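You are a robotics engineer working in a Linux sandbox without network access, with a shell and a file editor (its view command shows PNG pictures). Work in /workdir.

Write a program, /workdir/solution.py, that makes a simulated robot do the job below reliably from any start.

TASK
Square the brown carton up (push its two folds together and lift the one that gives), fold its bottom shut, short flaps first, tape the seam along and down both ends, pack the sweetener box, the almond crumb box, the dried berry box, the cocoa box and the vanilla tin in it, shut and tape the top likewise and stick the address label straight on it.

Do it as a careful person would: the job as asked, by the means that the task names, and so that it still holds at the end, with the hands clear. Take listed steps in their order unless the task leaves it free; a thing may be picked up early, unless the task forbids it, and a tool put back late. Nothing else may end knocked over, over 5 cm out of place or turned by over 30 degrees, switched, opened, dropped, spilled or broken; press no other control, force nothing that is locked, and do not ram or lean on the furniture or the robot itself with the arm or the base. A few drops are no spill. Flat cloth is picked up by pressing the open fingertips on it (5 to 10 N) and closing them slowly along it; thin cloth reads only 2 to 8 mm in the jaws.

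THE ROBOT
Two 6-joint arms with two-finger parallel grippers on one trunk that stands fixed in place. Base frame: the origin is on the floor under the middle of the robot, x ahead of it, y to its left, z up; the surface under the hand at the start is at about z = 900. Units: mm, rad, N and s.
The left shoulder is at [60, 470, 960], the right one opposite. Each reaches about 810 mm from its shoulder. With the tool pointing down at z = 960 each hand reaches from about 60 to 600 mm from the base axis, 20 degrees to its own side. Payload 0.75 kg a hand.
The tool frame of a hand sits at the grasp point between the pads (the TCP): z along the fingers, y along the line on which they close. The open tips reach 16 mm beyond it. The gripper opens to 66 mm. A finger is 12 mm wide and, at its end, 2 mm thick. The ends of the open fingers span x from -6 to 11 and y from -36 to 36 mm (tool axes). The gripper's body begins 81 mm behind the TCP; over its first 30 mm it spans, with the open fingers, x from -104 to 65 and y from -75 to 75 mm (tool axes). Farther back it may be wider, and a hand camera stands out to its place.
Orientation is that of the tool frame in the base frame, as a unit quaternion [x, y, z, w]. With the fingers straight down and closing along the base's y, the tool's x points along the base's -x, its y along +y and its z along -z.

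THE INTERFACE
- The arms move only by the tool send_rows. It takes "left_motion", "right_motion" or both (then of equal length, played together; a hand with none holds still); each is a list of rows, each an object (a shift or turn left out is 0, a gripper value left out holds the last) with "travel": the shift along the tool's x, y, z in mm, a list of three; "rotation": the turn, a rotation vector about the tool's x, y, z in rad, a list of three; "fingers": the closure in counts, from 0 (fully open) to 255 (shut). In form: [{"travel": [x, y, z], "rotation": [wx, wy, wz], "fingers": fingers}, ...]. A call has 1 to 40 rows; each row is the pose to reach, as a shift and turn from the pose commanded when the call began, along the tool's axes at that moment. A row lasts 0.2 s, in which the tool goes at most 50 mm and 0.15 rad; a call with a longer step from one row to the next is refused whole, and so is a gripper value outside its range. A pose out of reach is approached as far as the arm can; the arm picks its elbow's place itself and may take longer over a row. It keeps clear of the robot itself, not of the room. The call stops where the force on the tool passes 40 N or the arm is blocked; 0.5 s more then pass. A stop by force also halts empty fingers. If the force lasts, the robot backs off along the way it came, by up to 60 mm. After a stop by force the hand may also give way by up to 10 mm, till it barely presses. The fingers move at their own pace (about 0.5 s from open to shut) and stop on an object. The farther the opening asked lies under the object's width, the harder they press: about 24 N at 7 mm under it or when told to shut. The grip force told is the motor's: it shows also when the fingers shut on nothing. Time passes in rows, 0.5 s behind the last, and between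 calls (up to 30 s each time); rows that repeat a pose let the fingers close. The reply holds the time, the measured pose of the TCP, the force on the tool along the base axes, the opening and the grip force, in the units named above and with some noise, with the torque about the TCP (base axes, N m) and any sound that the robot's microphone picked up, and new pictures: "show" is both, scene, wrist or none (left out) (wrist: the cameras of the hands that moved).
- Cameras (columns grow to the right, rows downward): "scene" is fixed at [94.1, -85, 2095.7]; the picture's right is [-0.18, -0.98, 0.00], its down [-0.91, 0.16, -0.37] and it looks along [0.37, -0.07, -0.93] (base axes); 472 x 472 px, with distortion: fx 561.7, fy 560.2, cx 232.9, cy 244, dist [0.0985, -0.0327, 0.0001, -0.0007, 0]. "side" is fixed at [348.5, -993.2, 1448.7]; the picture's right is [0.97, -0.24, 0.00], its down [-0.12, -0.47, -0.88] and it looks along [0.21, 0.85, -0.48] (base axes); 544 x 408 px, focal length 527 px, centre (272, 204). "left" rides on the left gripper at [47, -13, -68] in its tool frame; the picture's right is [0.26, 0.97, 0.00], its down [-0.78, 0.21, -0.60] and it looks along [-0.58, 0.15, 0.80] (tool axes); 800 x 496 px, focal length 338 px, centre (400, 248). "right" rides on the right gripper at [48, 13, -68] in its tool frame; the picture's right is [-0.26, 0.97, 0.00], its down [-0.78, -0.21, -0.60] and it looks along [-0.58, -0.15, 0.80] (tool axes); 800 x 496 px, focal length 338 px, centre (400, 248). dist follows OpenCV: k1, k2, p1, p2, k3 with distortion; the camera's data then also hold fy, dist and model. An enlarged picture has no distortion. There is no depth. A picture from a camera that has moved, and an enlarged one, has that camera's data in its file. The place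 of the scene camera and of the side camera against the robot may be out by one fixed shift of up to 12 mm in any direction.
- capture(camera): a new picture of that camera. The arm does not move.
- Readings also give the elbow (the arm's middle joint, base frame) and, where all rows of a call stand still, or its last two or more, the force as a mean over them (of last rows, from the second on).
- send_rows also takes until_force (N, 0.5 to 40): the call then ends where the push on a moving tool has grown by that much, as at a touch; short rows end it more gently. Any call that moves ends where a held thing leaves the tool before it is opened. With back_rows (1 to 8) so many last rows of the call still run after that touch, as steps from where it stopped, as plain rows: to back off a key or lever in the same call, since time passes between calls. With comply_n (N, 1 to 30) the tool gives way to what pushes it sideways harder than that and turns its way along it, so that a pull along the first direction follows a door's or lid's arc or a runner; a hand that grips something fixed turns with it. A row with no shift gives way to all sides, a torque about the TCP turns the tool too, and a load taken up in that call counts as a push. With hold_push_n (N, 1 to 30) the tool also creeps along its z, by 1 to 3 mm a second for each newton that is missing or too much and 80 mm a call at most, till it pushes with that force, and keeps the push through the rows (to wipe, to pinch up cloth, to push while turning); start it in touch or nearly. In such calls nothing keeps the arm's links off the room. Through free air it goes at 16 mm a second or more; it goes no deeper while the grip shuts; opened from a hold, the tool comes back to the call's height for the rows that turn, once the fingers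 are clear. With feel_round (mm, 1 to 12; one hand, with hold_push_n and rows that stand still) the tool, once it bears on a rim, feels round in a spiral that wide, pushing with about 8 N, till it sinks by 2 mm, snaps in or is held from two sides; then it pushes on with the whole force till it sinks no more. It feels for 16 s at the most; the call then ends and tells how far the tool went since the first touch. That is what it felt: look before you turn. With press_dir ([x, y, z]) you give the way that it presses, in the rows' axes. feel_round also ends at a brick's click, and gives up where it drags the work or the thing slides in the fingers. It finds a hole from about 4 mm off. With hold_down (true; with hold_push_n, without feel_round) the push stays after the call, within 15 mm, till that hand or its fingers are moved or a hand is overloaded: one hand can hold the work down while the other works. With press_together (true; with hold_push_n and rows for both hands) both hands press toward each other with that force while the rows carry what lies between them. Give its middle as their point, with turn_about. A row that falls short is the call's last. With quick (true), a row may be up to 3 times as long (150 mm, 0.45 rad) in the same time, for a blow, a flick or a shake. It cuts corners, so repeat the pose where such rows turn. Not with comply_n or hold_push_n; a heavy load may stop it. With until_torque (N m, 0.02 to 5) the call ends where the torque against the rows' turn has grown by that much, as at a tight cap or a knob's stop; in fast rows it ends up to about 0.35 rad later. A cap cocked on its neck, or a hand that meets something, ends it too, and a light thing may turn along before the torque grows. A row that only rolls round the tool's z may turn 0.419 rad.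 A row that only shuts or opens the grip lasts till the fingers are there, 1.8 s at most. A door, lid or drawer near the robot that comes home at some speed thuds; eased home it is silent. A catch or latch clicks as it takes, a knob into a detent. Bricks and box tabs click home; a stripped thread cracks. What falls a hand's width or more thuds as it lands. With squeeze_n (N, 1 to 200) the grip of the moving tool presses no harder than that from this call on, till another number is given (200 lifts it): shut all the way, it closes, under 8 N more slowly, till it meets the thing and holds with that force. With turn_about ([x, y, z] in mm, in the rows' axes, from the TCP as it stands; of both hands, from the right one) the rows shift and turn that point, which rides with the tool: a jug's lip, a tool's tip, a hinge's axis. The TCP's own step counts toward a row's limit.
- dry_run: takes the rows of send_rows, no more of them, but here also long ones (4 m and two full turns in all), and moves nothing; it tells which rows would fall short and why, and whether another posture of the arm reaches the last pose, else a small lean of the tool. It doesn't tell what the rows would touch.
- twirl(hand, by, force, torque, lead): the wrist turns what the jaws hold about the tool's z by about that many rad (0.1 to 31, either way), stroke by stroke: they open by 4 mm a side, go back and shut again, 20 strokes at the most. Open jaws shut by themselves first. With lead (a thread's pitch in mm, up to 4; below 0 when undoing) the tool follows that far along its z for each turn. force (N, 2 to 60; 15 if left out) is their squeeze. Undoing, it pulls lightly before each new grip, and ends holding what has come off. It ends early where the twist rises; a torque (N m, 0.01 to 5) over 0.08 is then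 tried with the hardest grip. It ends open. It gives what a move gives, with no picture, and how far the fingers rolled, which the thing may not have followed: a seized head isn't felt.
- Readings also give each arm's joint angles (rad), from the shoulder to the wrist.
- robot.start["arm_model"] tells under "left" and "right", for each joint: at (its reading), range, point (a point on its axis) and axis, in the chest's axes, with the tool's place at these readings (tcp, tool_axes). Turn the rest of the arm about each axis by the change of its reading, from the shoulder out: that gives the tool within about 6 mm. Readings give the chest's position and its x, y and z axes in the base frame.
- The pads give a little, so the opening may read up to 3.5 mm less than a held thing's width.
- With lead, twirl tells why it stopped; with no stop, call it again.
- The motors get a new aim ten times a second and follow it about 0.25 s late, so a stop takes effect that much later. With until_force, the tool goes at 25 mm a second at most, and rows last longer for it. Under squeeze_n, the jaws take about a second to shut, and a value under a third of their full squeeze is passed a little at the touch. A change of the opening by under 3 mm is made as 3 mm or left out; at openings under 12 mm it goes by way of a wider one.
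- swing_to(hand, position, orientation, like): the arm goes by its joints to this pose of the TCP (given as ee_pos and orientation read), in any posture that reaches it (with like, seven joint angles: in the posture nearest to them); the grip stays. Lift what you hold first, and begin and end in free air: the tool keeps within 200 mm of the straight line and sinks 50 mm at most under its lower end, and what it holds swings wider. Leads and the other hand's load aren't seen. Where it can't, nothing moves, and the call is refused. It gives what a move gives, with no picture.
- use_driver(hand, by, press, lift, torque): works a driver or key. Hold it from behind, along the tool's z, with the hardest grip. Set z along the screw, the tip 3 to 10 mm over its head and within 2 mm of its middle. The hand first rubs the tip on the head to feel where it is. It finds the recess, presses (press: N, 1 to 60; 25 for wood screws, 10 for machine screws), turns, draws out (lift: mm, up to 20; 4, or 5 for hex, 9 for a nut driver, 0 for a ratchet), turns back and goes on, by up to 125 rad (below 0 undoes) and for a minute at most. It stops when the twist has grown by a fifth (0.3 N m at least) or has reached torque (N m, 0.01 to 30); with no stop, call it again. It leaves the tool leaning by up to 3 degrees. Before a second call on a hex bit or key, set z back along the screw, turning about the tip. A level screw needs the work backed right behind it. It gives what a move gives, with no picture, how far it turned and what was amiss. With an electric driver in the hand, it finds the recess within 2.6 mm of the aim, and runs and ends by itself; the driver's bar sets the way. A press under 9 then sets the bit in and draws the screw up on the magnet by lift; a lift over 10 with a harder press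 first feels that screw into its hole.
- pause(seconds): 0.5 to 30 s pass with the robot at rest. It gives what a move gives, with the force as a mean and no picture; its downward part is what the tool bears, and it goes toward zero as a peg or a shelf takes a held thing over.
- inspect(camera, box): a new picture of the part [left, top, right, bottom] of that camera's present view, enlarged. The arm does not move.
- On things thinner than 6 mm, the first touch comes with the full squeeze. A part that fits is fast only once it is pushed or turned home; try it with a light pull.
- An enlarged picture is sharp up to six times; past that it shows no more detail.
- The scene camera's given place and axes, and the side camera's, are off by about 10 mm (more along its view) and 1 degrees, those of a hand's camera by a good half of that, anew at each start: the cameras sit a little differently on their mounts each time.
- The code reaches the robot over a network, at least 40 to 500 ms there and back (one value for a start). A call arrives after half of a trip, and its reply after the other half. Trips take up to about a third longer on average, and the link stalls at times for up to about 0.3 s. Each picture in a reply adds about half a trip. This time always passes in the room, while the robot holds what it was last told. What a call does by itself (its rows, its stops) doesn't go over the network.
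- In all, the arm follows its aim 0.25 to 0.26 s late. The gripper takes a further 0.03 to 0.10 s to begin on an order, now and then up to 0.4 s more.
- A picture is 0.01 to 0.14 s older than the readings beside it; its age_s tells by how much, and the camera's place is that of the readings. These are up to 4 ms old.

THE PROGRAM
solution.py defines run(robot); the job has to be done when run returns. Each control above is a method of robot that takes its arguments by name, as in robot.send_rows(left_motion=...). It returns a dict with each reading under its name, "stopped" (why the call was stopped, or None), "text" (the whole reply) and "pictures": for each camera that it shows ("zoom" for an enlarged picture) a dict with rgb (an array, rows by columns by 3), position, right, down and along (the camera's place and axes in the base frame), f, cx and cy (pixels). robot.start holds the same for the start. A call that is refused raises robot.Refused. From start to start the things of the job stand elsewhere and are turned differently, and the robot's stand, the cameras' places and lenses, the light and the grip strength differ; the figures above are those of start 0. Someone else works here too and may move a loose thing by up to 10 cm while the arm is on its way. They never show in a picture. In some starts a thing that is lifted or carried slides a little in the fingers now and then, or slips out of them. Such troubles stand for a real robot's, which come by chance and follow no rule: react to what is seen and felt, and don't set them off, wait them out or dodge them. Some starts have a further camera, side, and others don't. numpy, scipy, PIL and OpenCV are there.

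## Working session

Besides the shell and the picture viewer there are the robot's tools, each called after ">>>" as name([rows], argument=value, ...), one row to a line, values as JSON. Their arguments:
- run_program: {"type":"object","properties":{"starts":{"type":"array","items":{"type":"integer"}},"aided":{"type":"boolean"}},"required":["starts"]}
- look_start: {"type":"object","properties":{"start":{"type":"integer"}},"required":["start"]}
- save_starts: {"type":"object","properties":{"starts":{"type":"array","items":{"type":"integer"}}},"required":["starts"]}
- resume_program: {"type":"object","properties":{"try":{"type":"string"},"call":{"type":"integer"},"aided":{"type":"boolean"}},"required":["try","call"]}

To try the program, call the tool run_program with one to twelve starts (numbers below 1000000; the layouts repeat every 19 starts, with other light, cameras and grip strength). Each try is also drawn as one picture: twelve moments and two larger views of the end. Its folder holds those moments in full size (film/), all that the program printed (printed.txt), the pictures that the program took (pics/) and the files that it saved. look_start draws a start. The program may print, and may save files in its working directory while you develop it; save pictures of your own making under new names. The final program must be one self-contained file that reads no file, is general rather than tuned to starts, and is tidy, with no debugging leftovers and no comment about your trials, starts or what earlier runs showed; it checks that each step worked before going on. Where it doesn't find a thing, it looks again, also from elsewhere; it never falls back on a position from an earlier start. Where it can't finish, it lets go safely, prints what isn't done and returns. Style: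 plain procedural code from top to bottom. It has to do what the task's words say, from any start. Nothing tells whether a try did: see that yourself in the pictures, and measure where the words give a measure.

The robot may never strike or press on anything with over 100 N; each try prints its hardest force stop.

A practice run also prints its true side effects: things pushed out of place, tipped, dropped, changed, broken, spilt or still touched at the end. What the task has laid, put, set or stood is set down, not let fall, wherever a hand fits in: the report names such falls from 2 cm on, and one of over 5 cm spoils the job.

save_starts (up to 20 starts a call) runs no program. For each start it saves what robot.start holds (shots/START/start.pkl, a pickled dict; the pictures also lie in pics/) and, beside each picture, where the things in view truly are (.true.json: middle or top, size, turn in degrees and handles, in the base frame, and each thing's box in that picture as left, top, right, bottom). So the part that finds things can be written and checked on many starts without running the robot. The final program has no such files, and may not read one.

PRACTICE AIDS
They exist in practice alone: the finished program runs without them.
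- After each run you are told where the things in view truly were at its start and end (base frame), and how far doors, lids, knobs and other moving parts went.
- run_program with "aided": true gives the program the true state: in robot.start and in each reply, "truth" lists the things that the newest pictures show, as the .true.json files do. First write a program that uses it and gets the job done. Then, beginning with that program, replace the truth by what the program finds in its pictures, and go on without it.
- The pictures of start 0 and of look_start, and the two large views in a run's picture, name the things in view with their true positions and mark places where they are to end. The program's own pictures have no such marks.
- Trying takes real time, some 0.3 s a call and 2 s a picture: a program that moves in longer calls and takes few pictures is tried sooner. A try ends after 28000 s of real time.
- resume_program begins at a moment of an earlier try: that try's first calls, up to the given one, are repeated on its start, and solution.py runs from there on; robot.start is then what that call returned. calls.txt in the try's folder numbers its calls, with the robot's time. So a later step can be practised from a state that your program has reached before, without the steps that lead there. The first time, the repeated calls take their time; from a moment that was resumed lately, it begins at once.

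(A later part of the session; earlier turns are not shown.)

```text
truly, at the end (base frame, mm): brown carton middle [413.0, -75.0, 902.0], turned -95.0 degrees; sweetener box middle [560.0, 220.0, 932.0], turned -90.0 degrees; brown carton inside top [371.0, -71.0, 976.0], turned -95.0 degrees; almond crumb box middle [560.0, 140.0, 932.0], turned -90.0 degrees; dried berry box middle [385.0, 275.0, 931.0], turned -90.0 degrees; cocoa box middle [385.0, 365.0, 931.0], turned -90.0 degrees; vanilla tin middle [400.0, 180.0, 934.0], turned -90.0 degrees; address label middle [521.0, 350.0, 989.0], turned -90.0 degrees; red tape gun middle [467.0, -423.0, 929.0], turned 0.0 degrees; brown carton right bottom flap middle [316.0, -244.0, 904.0], turned to -0.0 degrees (shut 90.0, open 0.0); brown carton back bottom flap middle [315.0, -212.0, 911.0], turned to 0.0 degrees (shut 90.0, open 0.0); brown carton right wall middle [397.0, -252.0, 904.0], turned to 2.0 degrees (shut 90.0, open 0.0)
truly, parts that move: brown carton left bottom flap turns from 90 (shut) to 0 (open) degrees: 0 at the start, 0 to 0.1 on the way, 0.1 at the end; brown carton front bottom flap turns from 90 (shut) to 0 (open) degrees: 0 at the start, 0 to 0.1 on the way, 0.1 at the end; brown carton left wall turns from 90 (shut) to 0 (open) degrees: 2 at the start, 2 to 2 on the way, 2 at the end; brown carton back bottom flap turns from 90 (shut) to 0 (open) degrees: 0 at the start, 0 to 0 on the way, 0 at the end; brown carton right bottom flap turns from 90 (shut) to 0 (open) degrees: -0 at the start, -0 to -0 on the way, -0 at the end; brown carton back wall turns from 90 (shut) to 0 (open) degrees: 178 at the start, 178 to 178 on the way, 178 at the end; brown carton left top flap turns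 from 90 (shut) to 0 (open) degrees: 0 at the start, 0 to 0 on the way, 0 at the end; brown carton front top flap turns from 90 (shut) to 0 (open) degrees: 0 at the start, 0 to 0 on the way, 0 at the end

start 45: the program ran to its end; ended at 132 s after 65 calls; force stops 0; side effects: none; picture: runs/089_start45/film.png
truly, at the start (base frame, mm): brown carton middle [412.0, -304.0, 902.0], turned -60.0 degrees; sweetener box middle [560.0, 20.0, 932.0], turned -90.0 degrees; brown carton inside top [375.0, -325.0, 976.0], turned -60.0 degrees; almond crumb box middle [560.0, -60.0, 932.0], turned -90.0 degrees; dried berry box middle [385.0, 75.0, 931.0], turned -90.0 degrees; cocoa box middle [385.0, 165.0, 931.0], turned -90.0 degrees; vanilla tin middle [400.0, -20.0, 934.0], turned -90.0 degrees; address label middle [521.0, 150.0, 989.0], turned -90.0 degrees; brown carton left bottom flap middle [325.0, -316.0, 908.0], turned to 0.0 degrees (shut 90.0, open 0.0); brown carton left wall middle [395.0, -276.0, 908.0], turned to 2.0 degrees (shut 90.0, open 0.0); brown carton front bottom flap middle [338.0, -346.0, 902.0], turned to 0.0 degrees (shut 90.0, open 0.0); brown carton left top flap middle [466.0, -236.0, 908.0], turned to 0.0 degrees (shut 90.0, open 0.0); brown carton front top flap middle [485.0, -262.0, 902.0], turned to 0.0 degrees (shut 90.0, open 0.0); brown carton back bottom flap middle [409.0, -472.0, 911.0], turned to 0.0 degrees (shut 90.0, open 0.0); brown carton back wall middle [483.0, -430.0, 911.0], turned to 178.0 degrees (shut 90.0, open 0.0); beater middle [656.0, 659.0, 1045.0], turned 1.0 degrees
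truly, at the end (base frame, mm): brown carton middle [413.0, -303.0, 902.0], turned -60.0 degrees; sweetener box middle [560.0, 20.0, 932.0], turned -90.0 degrees; brown carton inside top [377.0, -324.0, 976.0], turned -60.0 degrees; almond crumb box middle [560.0, -60.0, 932.0], turned -90.0 degrees; dried berry box middle [385.0, 75.0, 931.0], turned -90.0 degrees; cocoa box middle [385.0, 165.0, 931.0], turned -90.0 degrees; vanilla tin middle [400.0, -20.0, 934.0], turned -90.0 degrees; address label middle [521.0, 150.0, 989.0], turned -90.0 degrees; brown carton back bottom flap middle [411.0, -471.0, 911.0], turned to 0.0 degrees (shut 90.0, open 0.0); brown carton right bottom flap middle [431.0, -497.0, 904.0], turned to 0.0 degrees (shut 90.0, open 0.0); brown carton front bottom flap middle [339.0, -345.0, 902.0], turned to 0.1 degrees (shut 90.0, open 0.0); brown carton left bottom flap middle [327.0, -315.0, 908.0], turned to 0.3 degrees (shut 90.0, open 0.0); red tape gun middle [469.0, -619.0, 929.0], turned 4.0 degrees; brown carton back wall middle [485.0, -429.0, 911.0], turned to 178.0 degrees (shut 90.0, open 0.0); brown carton left wall middle [397.0, -274.0, 908.0], turned to 2.0 degrees (shut 90.0, open 0.0)
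truly, parts that move: brown carton left bottom flap turns from 90 (shut) to 0 (open) degrees: 0 at the start, 0 to 0.3 on the way, 0.3 at the end; brown carton left wall turns from 90 (shut) to 0 (open) degrees: 2 at the start, 2 to 2 on the way, 2 at the end; brown carton front bottom flap turns from 90 (shut) to 0 (open) degrees: 0 at the start, 0 to 0.1 on the way, 0.1 at the end; brown carton left top flap turns from 90 (shut) to 0 (open) degrees: 0 at the start, 0 to 0 on the way, 0 at the end; brown carton front top flap turns from 90 (shut) to 0 (open) degrees: 0 at the start, 0 to 0 on the way, 0 at the end; brown carton back bottom flap turns from 90 (shut) to 0 (open) degrees: 0 at the start, 0 to 0 on the way, 0 at the end; brown carton back wall turns from 90 (shut) to 0 (open) degrees: 178 at the start, 178 to 178 on the way, 178 at the end; brown carton right bottom flap turns from 90 (shut) to 0 (open) degrees: -0 at the start, -0 to -0 on the way, 0 at the end

start 46: the program ran to its end; ended at 145 s after 65 calls; force stops 0; side effects: none; picture: runs/089_start46/film.png
truly, at the start (base frame, mm): brown carton middle [494.0, -268.0, 902.0], turned -84.0 degrees; sweetener box middle [530.0, 5.0, 932.0], turned -91.0 degrees; brown carton inside top [452.0, -273.0, 976.0], turned -84.0 degrees; almond crumb box middle [529.0, -75.0, 932.0], turned -91.0 degrees; dried berry box middle [356.0, 62.0, 931.0], turned -91.0 degrees; cocoa box middle [357.0, 152.0, 931.0], turned -91.0 degrees; vanilla tin middle [370.0, -33.0, 934.0], turned -91.0 degrees; address label middle [493.0, 135.0, 989.0], turned -91.0 degrees; brown carton left bottom flap middle [410.0, -244.0, 908.0], turned to 0.0 degrees (shut 90.0, open 0.0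); brown carton front bottom flap middle [409.0, -277.0, 902.0], turned to 0.0 degrees (shut 90.0, open 0.0); brown carton left wall middle [491.0, -236.0, 908.0], turned to 2.0 degrees (shut 90.0, open 0.0); brown carton back bottom flap middle [424.0, -421.0, 911.0], turned to 0.0 degrees (shut 90.0, open 0.0); brown carton right bottom flap middle [432.0, -453.0, 904.0], turned to -0.0 degrees (shut 90.0, open 0.0); brown carton back wall middle [509.0, -412.0, 911.0], turned to 178.0 degrees (shut 90.0, open 0.0); beater middle [656.0, 659.0, 1045.0], turned 1.0 degrees; back left ring key middle [644.0, 459.0, 903.0], slid to -0.0 (shut 0.0, open 2.0)
truly, at the end (base frame, mm): brown carton middle [494.0, -268.0, 902.0], turned -84.0 degrees; sweetener box middle [530.0, 5.0, 932.0], turned -91.0 degrees; brown carton inside top [452.0, -272.0, 976.0], turned -84.0 degrees; almond crumb box middle [529.0, -75.0, 932.0], turned -91.0 degrees; dried berry box middle [356.0, 62.0, 931.0], turned -91.0 degrees; cocoa box middle [357.0, 152.0, 931.0], turned -91.0 degrees; vanilla tin middle [370.0, -33.0, 934.0], turned -91.0 degrees; address label middle [493.0, 135.0, 989.0], turned -91.0 degrees; brown carton right bottom flap middle [432.0, -453.0, 904.0], turned to -0.0 degrees (shut 90.0, open 0.0); brown carton back bottom flap middle [425.0, -421.0, 911.0], turned to 0.0 degrees (shut 90.0, open 0.0); red tape gun middle [464.0, -636.0, 929.0], turned -2.0 degrees; brown carton back wall middle [509.0, -412.0, 911.0], turned to 178.0 degrees (shut 90.0, open 0.0); brown carton front bottom flap middle [409.0, -277.0, 902.0], turned to 0.1 degrees (shut 90.0, open 0.0)
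truly, parts that move: brown carton left bottom flap turns from 90 (shut) to 0 (open) degrees: 0 at the start, 0 to 0.2 on the way, 0.2 at the end; brown carton front bottom flap turns from 90 (shut) to 0 (open) degrees: 0 at the start, 0 to 0.1 on the way, 0.1 at the end; brown carton left wall turns from 90 (shut) to 0 (open) degrees: 2 at the start, 2 to 2 on the way, 2 at the end; brown carton back bottom flap turns from 90 (shut) to 0 (open) degrees: 0 at the start, 0 to 0 on the way, 0 at the end; brown carton right bottom flap turns from 90 (shut) to 0 (open) degrees: -0 at the start, -0 to -0 on the way, -0 at the end; brown carton back wall turns from 90 (shut) to 0 (open) degrees: 178 at the start, 178 to 178 on the way, 178 at the end; back left ring key slides from 0 (shut) to 2 (open) mm: -0 at the start, -0 to -0 on the way, -0 at the end; brown carton left top flap turns from 90 (shut) to 0 (open) degrees: 0 at the start, 0 to 0 on the way, 0 at the end

start 48: the program ran to its end; ended at 138 s after 63 calls; force stops 0; side effects: none; picture: runs/089_start48/film.png
truly, at the start (base frame, mm): brown carton middle [417.0, -149.0, 902.0], turned -79.0 degrees; sweetener box middle [560.0, 120.0, 932.0], turned -90.0 degrees; brown carton inside top [376.0, -157.0, 976.0], turned -79.0 degrees; almond crumb box middle [560.0, 40.0, 932.0], turned -90.0 degrees; dried berry box middle [385.0, 175.0, 931.0], turned -90.0 degrees; cocoa box middle [385.0, 265.0, 931.0], turned -90.0 degrees; vanilla tin middle [400.0, 80.0, 934.0], turned -90.0 degrees; address label middle [521.0, 250.0, 989.0], turned -90.0 degrees; brown carton left bottom flap middle [331.0, -132.0, 908.0], turned to 0.0 degrees (shut 90.0, open 0.0); brown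 carton front bottom flap middle [334.0, -165.0, 902.0], turned to 0.0 degrees (shut 90.0, open 0.0); brown carton left wall middle [411.0, -117.0, 908.0], turned to 2.0 degrees (shut 90.0, open 0.0); brown carton back bottom flap middle [362.0, -307.0, 911.0], turned to 0.0 degrees (shut 90.0, open 0.0); brown carton left top flap middle [491.0, -101.0, 908.0], turned to 0.0 degrees (shut 90.0, open 0.0); brown carton front top flap middle [501.0, -132.0, 902.0], turned to 0.0 degrees (shut 90.0, open 0.0); brown carton right bottom flap middle [372.0, -338.0, 904.0], turned to -0.0 degrees (shut 90.0, open 0.0); brown carton back wall middle [446.0, -291.0, 911.0], turned to 178.0 degrees (shut 90.0, open 0.0)
truly, at the end (base frame, mm): brown carton middle [418.0, -148.0, 902.0], turned -79.0 degrees; sweetener box middle [560.0, 120.0, 932.0], turned -90.0 degrees; brown carton inside top [377.0, -156.0, 976.0], turned -79.0 degrees; almond crumb box middle [560.0, 40.0, 932.0], turned -90.0 degrees; dried berry box middle [385.0, 175.0, 931.0], turned -90.0 degrees; cocoa box middle [385.0, 265.0, 931.0], turned -90.0 degrees; vanilla tin middle [400.0, 80.0, 934.0], turned -90.0 degrees; address label middle [521.0, 250.0, 989.0], turned -90.0 degrees; red tape gun middle [462.0, -518.0, 929.0], turned 1.0 degrees; brown carton right bottom flap middle [373.0, -338.0, 904.0], turned to -0.0 degrees (shut 90.0, open 0.0); brown carton back bottom flap middle [363.0, -306.0, 911.0], turned to 0.0 degrees (shut 90.0, open 0.0); brown carton right wall middle [453.0, -322.0, 904.0], turned to 2.0 degrees (shut 90.0, open 0.0); brown carton back wall middle [446.0, -290.0, 911.0], turned to 178.0 degrees (shut 90.0, open 0.0)
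truly, parts that move: brown carton left bottom flap turns from 90 (shut) to 0 (open) degrees: 0 at the start, 0 to 0.3 on the way, 0.3 at the end; brown carton front bottom flap turns from 90 (shut) to 0 (open) degrees: 0 at the start, 0 to 0.1 on the way, 0.1 at the end; brown carton left wall turns from 90 (shut) to 0 (open) degrees: 2 at the start, 2 to 2 on the way, 2 at the end; brown carton back bottom flap turns from 90 (shut) to 0 (open) degrees: 0 at the start, 0 to 0 on the way, 0 at the end; brown carton left top flap turns from 90 (shut) to 0 (open) degrees: 0 at the start, 0 to 0 on the way, 0 at the end; brown carton front top flap turns from 90 (shut) to 0 (open) degrees: 0 at the start, 0 to 0 on the way, 0 at the end; brown carton right bottom flap turns from 90 (shut) to 0 (open) degrees: -0 at the start, -0 to -0 on the way, -0 at the end; brown carton back wall turns from 90 (shut) to 0 (open) degrees: 178 at the start, 178 to 178 on the way, 178 at the end

start 50: the program ran to its end; ended at 119 s after 70 calls; force stops 0; side effects: none; picture: runs/089_start50/film.png
truly, at the start (base frame, mm): brown carton middle [458.0, -230.0, 902.0], turned -77.0 degrees; sweetener box middle [560.0, 120.0, 932.0], turned -90.0 degrees; brown carton inside top [417.0, -239.0, 976.0], turned -77.0 degrees; almond crumb box middle [560.0, 40.0, 932.0], turned -90.0 degrees; dried berry box middle [385.0, 175.0, 931.0], turned -90.0 degrees; cocoa box middle [385.0, 265.0, 931.0], turned -90.0 degrees; vanilla tin middle [400.0, 80.0, 934.0], turned -90.0 degrees; address label middle [521.0, 250.0, 989.0], turned -90.0 degrees; brown carton left bottom flap middle [372.0, -216.0, 908.0], turned to 0.0 degrees (shut 90.0, open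 0.0); brown carton front bottom flap middle [375.0, -249.0, 902.0], turned to 0.0 degrees (shut 90.0, open 0.0); brown carton left wall middle [451.0, -198.0, 908.0], turned to 2.0 degrees (shut 90.0, open 0.0); brown carton left top flap middle [530.0, -180.0, 908.0], turned to 0.0 degrees (shut 90.0, open 0.0); brown carton front top flap middle [541.0, -211.0, 902.0], turned to 0.0 degrees (shut 90.0, open 0.0); brown carton back bottom flap middle [408.0, -390.0, 911.0], turned to 0.0 degrees (shut 90.0, open 0.0); brown carton back wall middle [491.0, -371.0, 911.0], turned to 178.0 degrees (shut 90.0, open 0.0); brown carton right bottom flap middle [419.0, -421.0, 904.0], turned to -0.0 degrees (shut 90.0, open 0.0)
truly, at the end (base frame, mm): sweetener box middle [560.0, 120.0, 932.0], turned -90.0 degrees; brown carton inside top [418.0, -239.0, 976.0], turned -77.0 degrees; almond crumb box middle [560.0, 40.0, 932.0], turned -90.0 degrees; dried berry box middle [385.0, 175.0, 931.0], turned -90.0 degrees; cocoa box middle [385.0, 265.0, 931.0], turned -90.0 degrees; vanilla tin middle [400.0, 80.0, 934.0], turned -90.0 degrees; address label middle [521.0, 250.0, 989.0], turned -90.0 degrees; brown carton right bottom flap middle [420.0, -421.0, 904.0], turned to -0.0 degrees (shut 90.0, open 0.0); red tape gun middle [458.0, -559.0, 929.0], turned -2.0 degrees; brown carton back bottom flap middle [408.0, -390.0, 911.0], turned to 0.0 degrees (shut 90.0, open 0.0); brown carton back wall middle [491.0, -371.0, 911.0], turned to 178.0 degrees (shut 90.0, open 0.0); brown carton front bottom flap middle [376.0, -249.0, 902.0], turned to 0.1 degrees (shut 90.0, open 0.0)
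truly, parts that move: brown carton left bottom flap turns from 90 (shut) to 0 (open) degrees: 0 at the start, 0 to 0.3 on the way, 0.3 at the end; brown carton front bottom flap turns from 90 (shut) to 0 (open) degrees: 0 at the start, 0 to 0.1 on the way, 0.1 at the end; brown carton left wall turns from 90 (shut) to 0 (open) degrees: 2 at the start, 2 to 2 on the way, 2 at the end; brown carton left top flap turns from 90 (shut) to 0 (open) degrees: 0 at the start, 0 to 0 on the way, 0 at the end; brown carton front top flap turns from 90 (shut) to 0 (open) degrees: 0 at the start, 0 to 0 on the way, 0 at the end; brown carton back bottom flap turns from 90 (shut) to 0 (open) degrees: 0 at the start, 0 to 0 on the way, 0 at the end; brown carton back wall turns from 90 (shut) to 0 (open) degrees: 178 at the start, 178 to 178 on the way, 178 at the end; brown carton right bottom flap turns from 90 (shut) to 0 (open) degrees: -0 at the start, -0 to -0 on the way, -0 at the end

start 51: the program ran to its end; ended at 119 s after 63 calls; force stops 0; side effects: none; picture: runs/089_start51/film.png
truly, at the start (base frame, mm): brown carton middle [475.0, -295.0, 902.0], turned -90.0 degrees; sweetener box middle [560.0, 20.0, 932.0], turned -90.0 degrees; brown carton inside top [432.0, -295.0, 976.0], turned -90.0 degrees; almond crumb box middle [560.0, -60.0, 932.0], turned -90.0 degrees; dried berry box middle [385.0, 75.0, 931.0], turned -90.0 degrees; cocoa box middle [385.0, 165.0, 931.0], turned -90.0 degrees; vanilla tin middle [400.0, -20.0, 934.0], turned -90.0 degrees; address label middle [521.0, 150.0, 989.0], turned -90.0 degrees; brown carton left bottom flap middle [393.0, -262.0, 908.0], turned to 0.0 degrees (shut 90.0, open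 0.0); brown carton front bottom flap middle [389.0, -295.0, 902.0], turned to 0.0 degrees (shut 90.0, open 0.0); brown carton left wall middle [475.0, -262.0, 908.0], turned to 2.0 degrees (shut 90.0, open 0.0); beater middle [656.0, 659.0, 1045.0], turned 1.0 degrees; brown carton left top flap middle [556.0, -262.0, 908.0], turned to 0.0 degrees (shut 90.0, open 0.0); brown carton back bottom flap middle [389.0, -440.0, 911.0], turned to 0.0 degrees (shut 90.0, open 0.0); brown carton front top flap middle [560.0, -295.0, 902.0], turned to 0.0 degrees (shut 90.0, open 0.0); pastry board middle [470.0, 65.0, 907.0], turned -90.0 degrees
truly, at the end (base frame, mm): brown carton middle [475.0, -295.0, 902.0], turned -90.0 degrees; sweetener box middle [560.0, 20.0, 932.0], turned -90.0 degrees; brown carton inside top [433.0, -295.0, 976.0], turned -90.0 degrees; almond crumb box middle [560.0, -60.0, 932.0], turned -90.0 degrees; dried berry box middle [385.0, 75.0, 931.0], turned -90.0 degrees; cocoa box middle [385.0, 165.0, 931.0], turned -90.0 degrees; vanilla tin middle [400.0, -20.0, 934.0], turned -90.0 degrees; address label middle [521.0, 150.0, 989.0], turned -90.0 degrees; brown carton right bottom flap middle [394.0, -473.0, 904.0], turned to -0.0 degrees (shut 90.0, open 0.0); brown carton back bottom flap middle [390.0, -440.0, 911.0], turned to 0.0 degrees (shut 90.0, open 0.0); brown carton right wall middle [475.0, -473.0, 904.0], turned to 2.0 degrees (shut 90.0, open 0.0); red tape gun middle [470.0, -650.0, 929.0], turned 0.0 degrees; brown carton back wall middle [475.0, -440.0, 911.0], turned to 178.0 degrees (shut 90.0, open 0.0); brown carton front bottom flap middle [390.0, -295.0, 902.0], turned to 0.1 degrees (shut 90.0, open 0.0); brown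 carton left bottom flap middle [394.0, -262.0, 908.0], turned to 0.2 degrees (shut 90.0, open 0.0)
truly, parts that move: brown carton left bottom flap turns from 90 (shut) to 0 (open) degrees: 0 at the start, 0 to 0.2 on the way, 0.2 at the end; brown carton front bottom flap turns from 90 (shut) to 0 (open) degrees: 0 at the start, 0 to 0.1 on the way, 0.1 at the end; brown carton left wall turns from 90 (shut) to 0 (open) degrees: 2 at the start, 2 to 2 on the way, 2 at the end; brown carton left top flap turns from 90 (shut) to 0 (open) degrees: 0 at the start, 0 to 0 on the way, 0 at the end; brown carton back bottom flap turns from 90 (shut) to 0 (open) degrees: 0 at the start, 0 to 0 on the way, 0 at the end; brown carton front top flap turns from 90 (shut) to 0 (open) degrees: 0 at the start, 0 to 0 on the way, 0 at the end; brown carton right bottom flap turns from 90 (shut) to 0 (open) degrees: -0 at the start, -0 to -0 on the way, -0 at the end; brown carton right wall turns from 90 (shut) to 0 (open) degrees: 2 at the start, 2 to 2 on the way, 2 at the end
```

```bash
cd /workdir; ls; ls runs | tail -15; grep -h "calibration\|BAD\|edge\|host\|CKPT\|dev " runs/089_*/log.txt | cut -c1-260 | head -100
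```

```text
dev
final_check.py
mont.py
pics
runs
shots
show_truth.py
solution.py
src
src_bak_2340
start0
088_start26
088_start27
088_start29
089_start38
089_start39
089_start40
089_start41
089_start42
089_start43
089_start44
089_start45
089_start46
089_start48
089_start50
089_start51
host vm 2
   SEE 2 flat carton 0.94 [ 529 -298] 6 err [ 7 11] -0.8 BAD
   SEE 2 label 0.89 [582 223] 0 err [11 23] 0.0 BAD
   SEE 3 tape gun 0.83 [ 521 -562] -5 err [ 2 14] -0.6 BAD
   SEE 4 label 0.93 [581 223] -0 err [10 23] -0.2 BAD
   SEE 4 sweetener box 0.91 [621  90] -0 err [11 20] -0.3 BAD
   SEE 4 almond crumb box 0.83 [620   9] -1 err [10 19] -0.6 BAD
   SEE 4 dried berry box 0.77 [441 147] 0 err [ 6 22] 0.2 BAD
   SEE 4 cocoa box 0.81 [442 239] -0 err [ 7 24] -0.1 BAD
   SEE 4 vanilla tin 0.87 [457  50] 0 err [ 7 20] 0.0 BAD
   edge 332
   calibration 16 [ 0  0  0 -1  1  1  0  0  1  0  0  1 -2  0 -2 -1  0  3 -1  1 -1  0  0 -1  0 -1 -1 -1  1  1  1  0] [  5.8 -18.5 -12.4  -0.1   0.3   0.2] [-1.   0.2 -0.3  2.8  0.6  1.3  3.4 -0.5] [ 0.5  0.4 -0.2 -1.9  0.4 -1.3  1.6  2.1]
   edge 330
   calibration 16 [ 0  0  0  0  2  1  0  0  1  0  0  1 -2  0 -2 -1  0  3 -1  1 -1  0  0 -1  0 -1 -1 -1  1  1  1  0  0  1] [  6.5 -17.2 -15.9  -0.2   0.3   0.2] [-1.   0.1 -0.3  2.8  0.6  1.   3.9 -0.2] [ 0.5  0.5 -0.1 -1.9  0.5 -1.1  1.6 -0.5]
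   edge 330
CKPT find_the_things 63 t 118.0 cpu 8 00:03:21
host vm 2
   SEE 2 flat carton 0.86 [ 448 -319] -19 err [ 9 -3] -0.3 BAD
   SEE 2 label 0.73 [531 154] -3 err [10  4] -2.7 BAD
   SEE 3 tape gun 0.7 [ 475 -629] 3 err [11  0] -1.0 BAD
   SEE 4 label 0.91 [532 154] 0 err [11  4] 0.2 BAD
   SEE 4 sweetener box 0.89 [570  22] 1 err [10  2] 0.6 BAD
   SEE 4 almond crumb box 0.8 [571 -58] -1 err [11  2] -0.9 BAD
   SEE 4 dried berry box 0.73 [394  78] 1 err [9 3] 0.5 BAD
   SEE 4 cocoa box 0.77 [393 170] -0 err [8 5] -0.3 BAD
   SEE 4 vanilla tin 0.85 [408 -19] 0 err [8 1] 0.0 BAD
   edge 285
   calibration 16 [ 1  0  1  0 -1 -1 -1  0 -1  0  0  1  0 -1 -1  1  2  1 -1  0 -1 -1  1  2  0  1  1 -1  1  0 -1 -1] [-12.8   1.2 -12.2  -0.2  -0.1  -0.1] [-0.9  0.2  0.3  2.  -0.2  1.4  1.9  1.1] [-0.6  0.2 -0.   1.  -0.1  0.4 -1.2  2.2]
   edge 280
   calibration 16 [ 1  0  1  0 -1 -1 -1  0 -1  0  0  1  0 -1 -1  1  2  1 -1  0 -1 -1  1  1  0  1  1  0  1  0 -1 -1  0  0] [-12.5   1.5 -14.2  -0.2  -0.1  -0.1] [-1.   0.1  0.4  2.  -0.2  1.5  1.9  1.4] [-0.6  0.3  0.   1.  -0.   0.3 -1.6  0.2]
   edge 281
CKPT find_the_things 63 t 126.8 cpu 8 00:03:37
host vm 2
   SEE 2 flat carton 0.95 [ 507 -339] 3 err [11  6] 0.4 BAD
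   SEE 2 label 0.9 [532 159] -1 err [11  9] -0.5 BAD
   SEE 3 tape gun 0.9 [ 466 -636] 2 err [10  6] 1.1 BAD
   SEE 4 label 0.98 [531 158] -0 err [10  8] -0.2 BAD
   SEE 4 sweetener box 0.86 [570  28] 0 err [10  8] 0.3 BAD
   SEE 4 almond crumb box 0.83 [570 -52] 0 err [10  8] 0.3 BAD
   SEE 4 dried berry box 0.69 [394  83] 1 err [9 8] 0.7 BAD
   SEE 4 cocoa box 0.75 [394 173] 1 err [9 8] 0.5 BAD
   SEE 4 vanilla tin 0.76 [409 -13] 0 err [9 7] 0.0 BAD
   edge 291
   calibration 16 [-2  0  0  0  0 -1 -1  1  0  0  1  1  0  0  1  0  0  0 -1  2  0 -1  1  0  1  0  0 -1  1 -1 -1  0] [-1.6 -4.3 -7.7 -0.1  0.2  0.1] [ 0.5 -0.1 -0.1 -3.1  1.7  3.1 -4.2 -0.4] [-1.1  0.3  0.3  4.7 -2.2 -3.4 -7.   1.8]
   edge 283
   calibration 16 [-2  0  0  0  0 -1  0  1  0  0  1  1  1  0  1  0  0  0 -1  2  0 -1  1  0  1  0  0 -1  1 -1  0  0  1  0] [-1.4 -6.  -7.9  0.   0.2  0.1] [ 0.5  0.1 -0.1 -3.1  1.8  3.3 -3.8 -2.9] [-1.1  0.3  0.4  4.7 -2.2 -3.6 -7.6  1.7]
   edge 283
CKPT find_the_things 61 t 113.0 cpu 8 00:03:11
host vm 2
   SEE 2 flat carton 0.95 [ 545 -308] 12 err [ 5 -8] 0.5 BAD
   SEE 3 tape gun 0.75 [ 525 -592] -1 err [11 -5] 0.0 BAD
   edge 330
   calibration 16 [ 1  0  0 -2 -1  2  0  1  0  0  0 -1  1  0 -2  0  1  2  0  1  0 -1  0  0  1  0 -1  0 -2  0  0 -1] [ 4.6  8.9 -9.4 -0.1  0.1 -0.7] [ 0.6  0.2 -0.  -2.4 -1.1 -5.  -1.3  0.9] [-0.7 -0.5  0.   2.1 -0.2  1.2 -2.7 -2. ]
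   edge 329
   calibration 16 [ 0  1  1 -2  0  2 -1  1  0 -1  1 -1  0  0 -1  0  1  2  0  1  0 -1  0  0  1  0 -1  0 -2  0  0 -1  1  0] [  6.    8.4 -12.5  -0.1   0.2  -0.7] [ 0.6  0.6  0.  -2.5 -0.9 -4.6 -1.3 -2.5] [-0.7 -0.4  0.   2.  -0.1  1.1 -3.  -4.9]
   edge 328
CKPT find_the_things 60 t 115.3 cpu 8 00:03:15
host vm 2
   SEE 2 flat carton 0.95 [ 507 -315] -15 err [ 28 -14] 1.0 BAD
   SEE 2 label 0.93 [589 189] 1 err [ 18 -11] 1.5 BAD
   SEE 3 tape gun 0.88 [ 546 -596] -2 err [ 25 -18] 0.0 BAD
   SEE 4 label 0.96 [589 189] 1 err [ 18 -11] 0.6 BAD
   SEE 4 sweetener box 0.85 [630  57] -0 err [ 20 -13] -0.4 BAD
   SEE 4 almond crumb box 0.81 [631 -24] 0 err [ 21 -14] 0.4 BAD
   SEE 4 dried berry box 0.83 [452 112] 0 err [ 17 -13] 0.0 BAD
   SEE 4 cocoa box 0.86 [451 203] 1 err [ 16 -12] 0.5 BAD
   SEE 4 vanilla tin 0.95 [468  16] 0 err [ 18 -14] 0.0 BAD
   edge 349
   calibration 16 [ 0  1  0  0  0  0  1  0  2  0 -1 -1  0  1 -1 -1  0  1  2  1 -2  1  0 -1  0  0 -1  0  0 -2  2  0] [-3.8  7.3 -2.   0.4  0.5 -0.3] [-0.9  0.1  0.2  0.9  1.5  3.7 -1.5  1.3] [ 0.5  0.6  0.3 -1.5 -1.9 -4.  -3.1  3.2]
   edge 333
   calibration 16 [ 0  1  0  0  0  0  1  0  2  0 -1 -1  0  1 -1 -1  0  0  2  1 -2  1  0 -1  0  0 -1  0  0 -2  2  0  0  0] [-4.   7.8 -3.   0.4  0.5 -0.4] [-1.  -0.   0.2  0.9  1.5  3.6 -1.5  2.1] [ 0.5  0.6  0.3 -1.5 -1.9 -4.  -3.2  2.1]
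   edge 333
CKPT find_the_things 65 t 117.1 cpu 8 00:02:20
host vm 2
   SEE 2 flat carton 0.96 [ 491 -392] 2 err [  8 -20] 1.1 BAD
   SEE 2 label 0.95 [523 129] -0 err [  2 -21] -0.4 BAD
   SEE 3 tape gun 0.9 [ 462 -682] 1 err [  9 -21] 0.1 BAD
   SEE 4 label 0.97 [524 128] 0 err [  3 -22] 0.0 BAD
   SEE 4 sweetener box 0.84 [563  -1] 0 err [  3 -21] 0.4 BAD
   SEE 4 almond crumb box 0.83 [564 -79] -0 err [  4 -19] -0.2 BAD
   SEE 4 dried berry box 0.69 [389  54] -0 err [  4 -21] -0.1 BAD
   SEE 4 cocoa box 0.73 [389 142] -0 err [  4 -23] -0.4 BAD
   SEE 4 vanilla tin 0.76 [404 -40] 0 err [  4 -20] 0.0 BAD
   edge 285
   calibration 16 [  0   0  -1   0   0   1   0   0   0  -1   0   0   0   0   0   0   1  -1  -1   1   0   0   1   0   0   2   7 -68  -2   0  -3   0] [ -3.2 -11.1   7.5   1.7   0.3  -0.3] [ 0.   0.1  0.2  0.9 -2.1 -4.   5.7  1.1] [-0.2 -0.  -0.   0.1  0.3  1.5 -
   edge 279
   calibration 16 [  0   0  -1   0   0   1   0   0   0  -1   0   0   1   0   0   0   1  -1  -1   1   0   0   1   0   0   2   7 -69  -2   0  -3   0   0   1] [ -2.3 -10.    4.3   1.6   0.3  -0.3] [ 0.1  0.1  0.2  0.9 -2.1 -4.1  5.6  1.3] [-0.2  0.1  0.   0.2  0.
   edge 278
CKPT find_the_things 63 t 112.0 cpu 8 00:02:25
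host vm 2
   SEE 2 flat carton 0.93 [ 416 -133] -3 err [ 9 15] 2.0 BAD
   SEE 2 label 0.8 [523 378] 3 err [ 2 28] 3.0 BAD
   SEE 3 tape gun 0.92 [ 487 -411] 2 err [20 12] 1.9 BAD
   SEE 4 label 0.87 [522 376] 2 err [ 1 26] 1.7 BAD
   SEE 4 sweetener box 0.8 [568 246] 2 err [ 8 26] 1.8 BAD
   SEE 4 almond crumb box 0.86 [568 163] 1 err [ 8 23] 1.3 BAD
   SEE 4 dried berry box 0.73 [385 295] -1 err [ 0 20] -0.6 BAD
   SEE 4 cocoa box 0.7 [383 387] -0 err [-2 22] -0.0 BAD
   SEE 4 vanilla tin 0.7 [403 198] 0 err [ 3 18] 0.0 BAD
   edge 285
```

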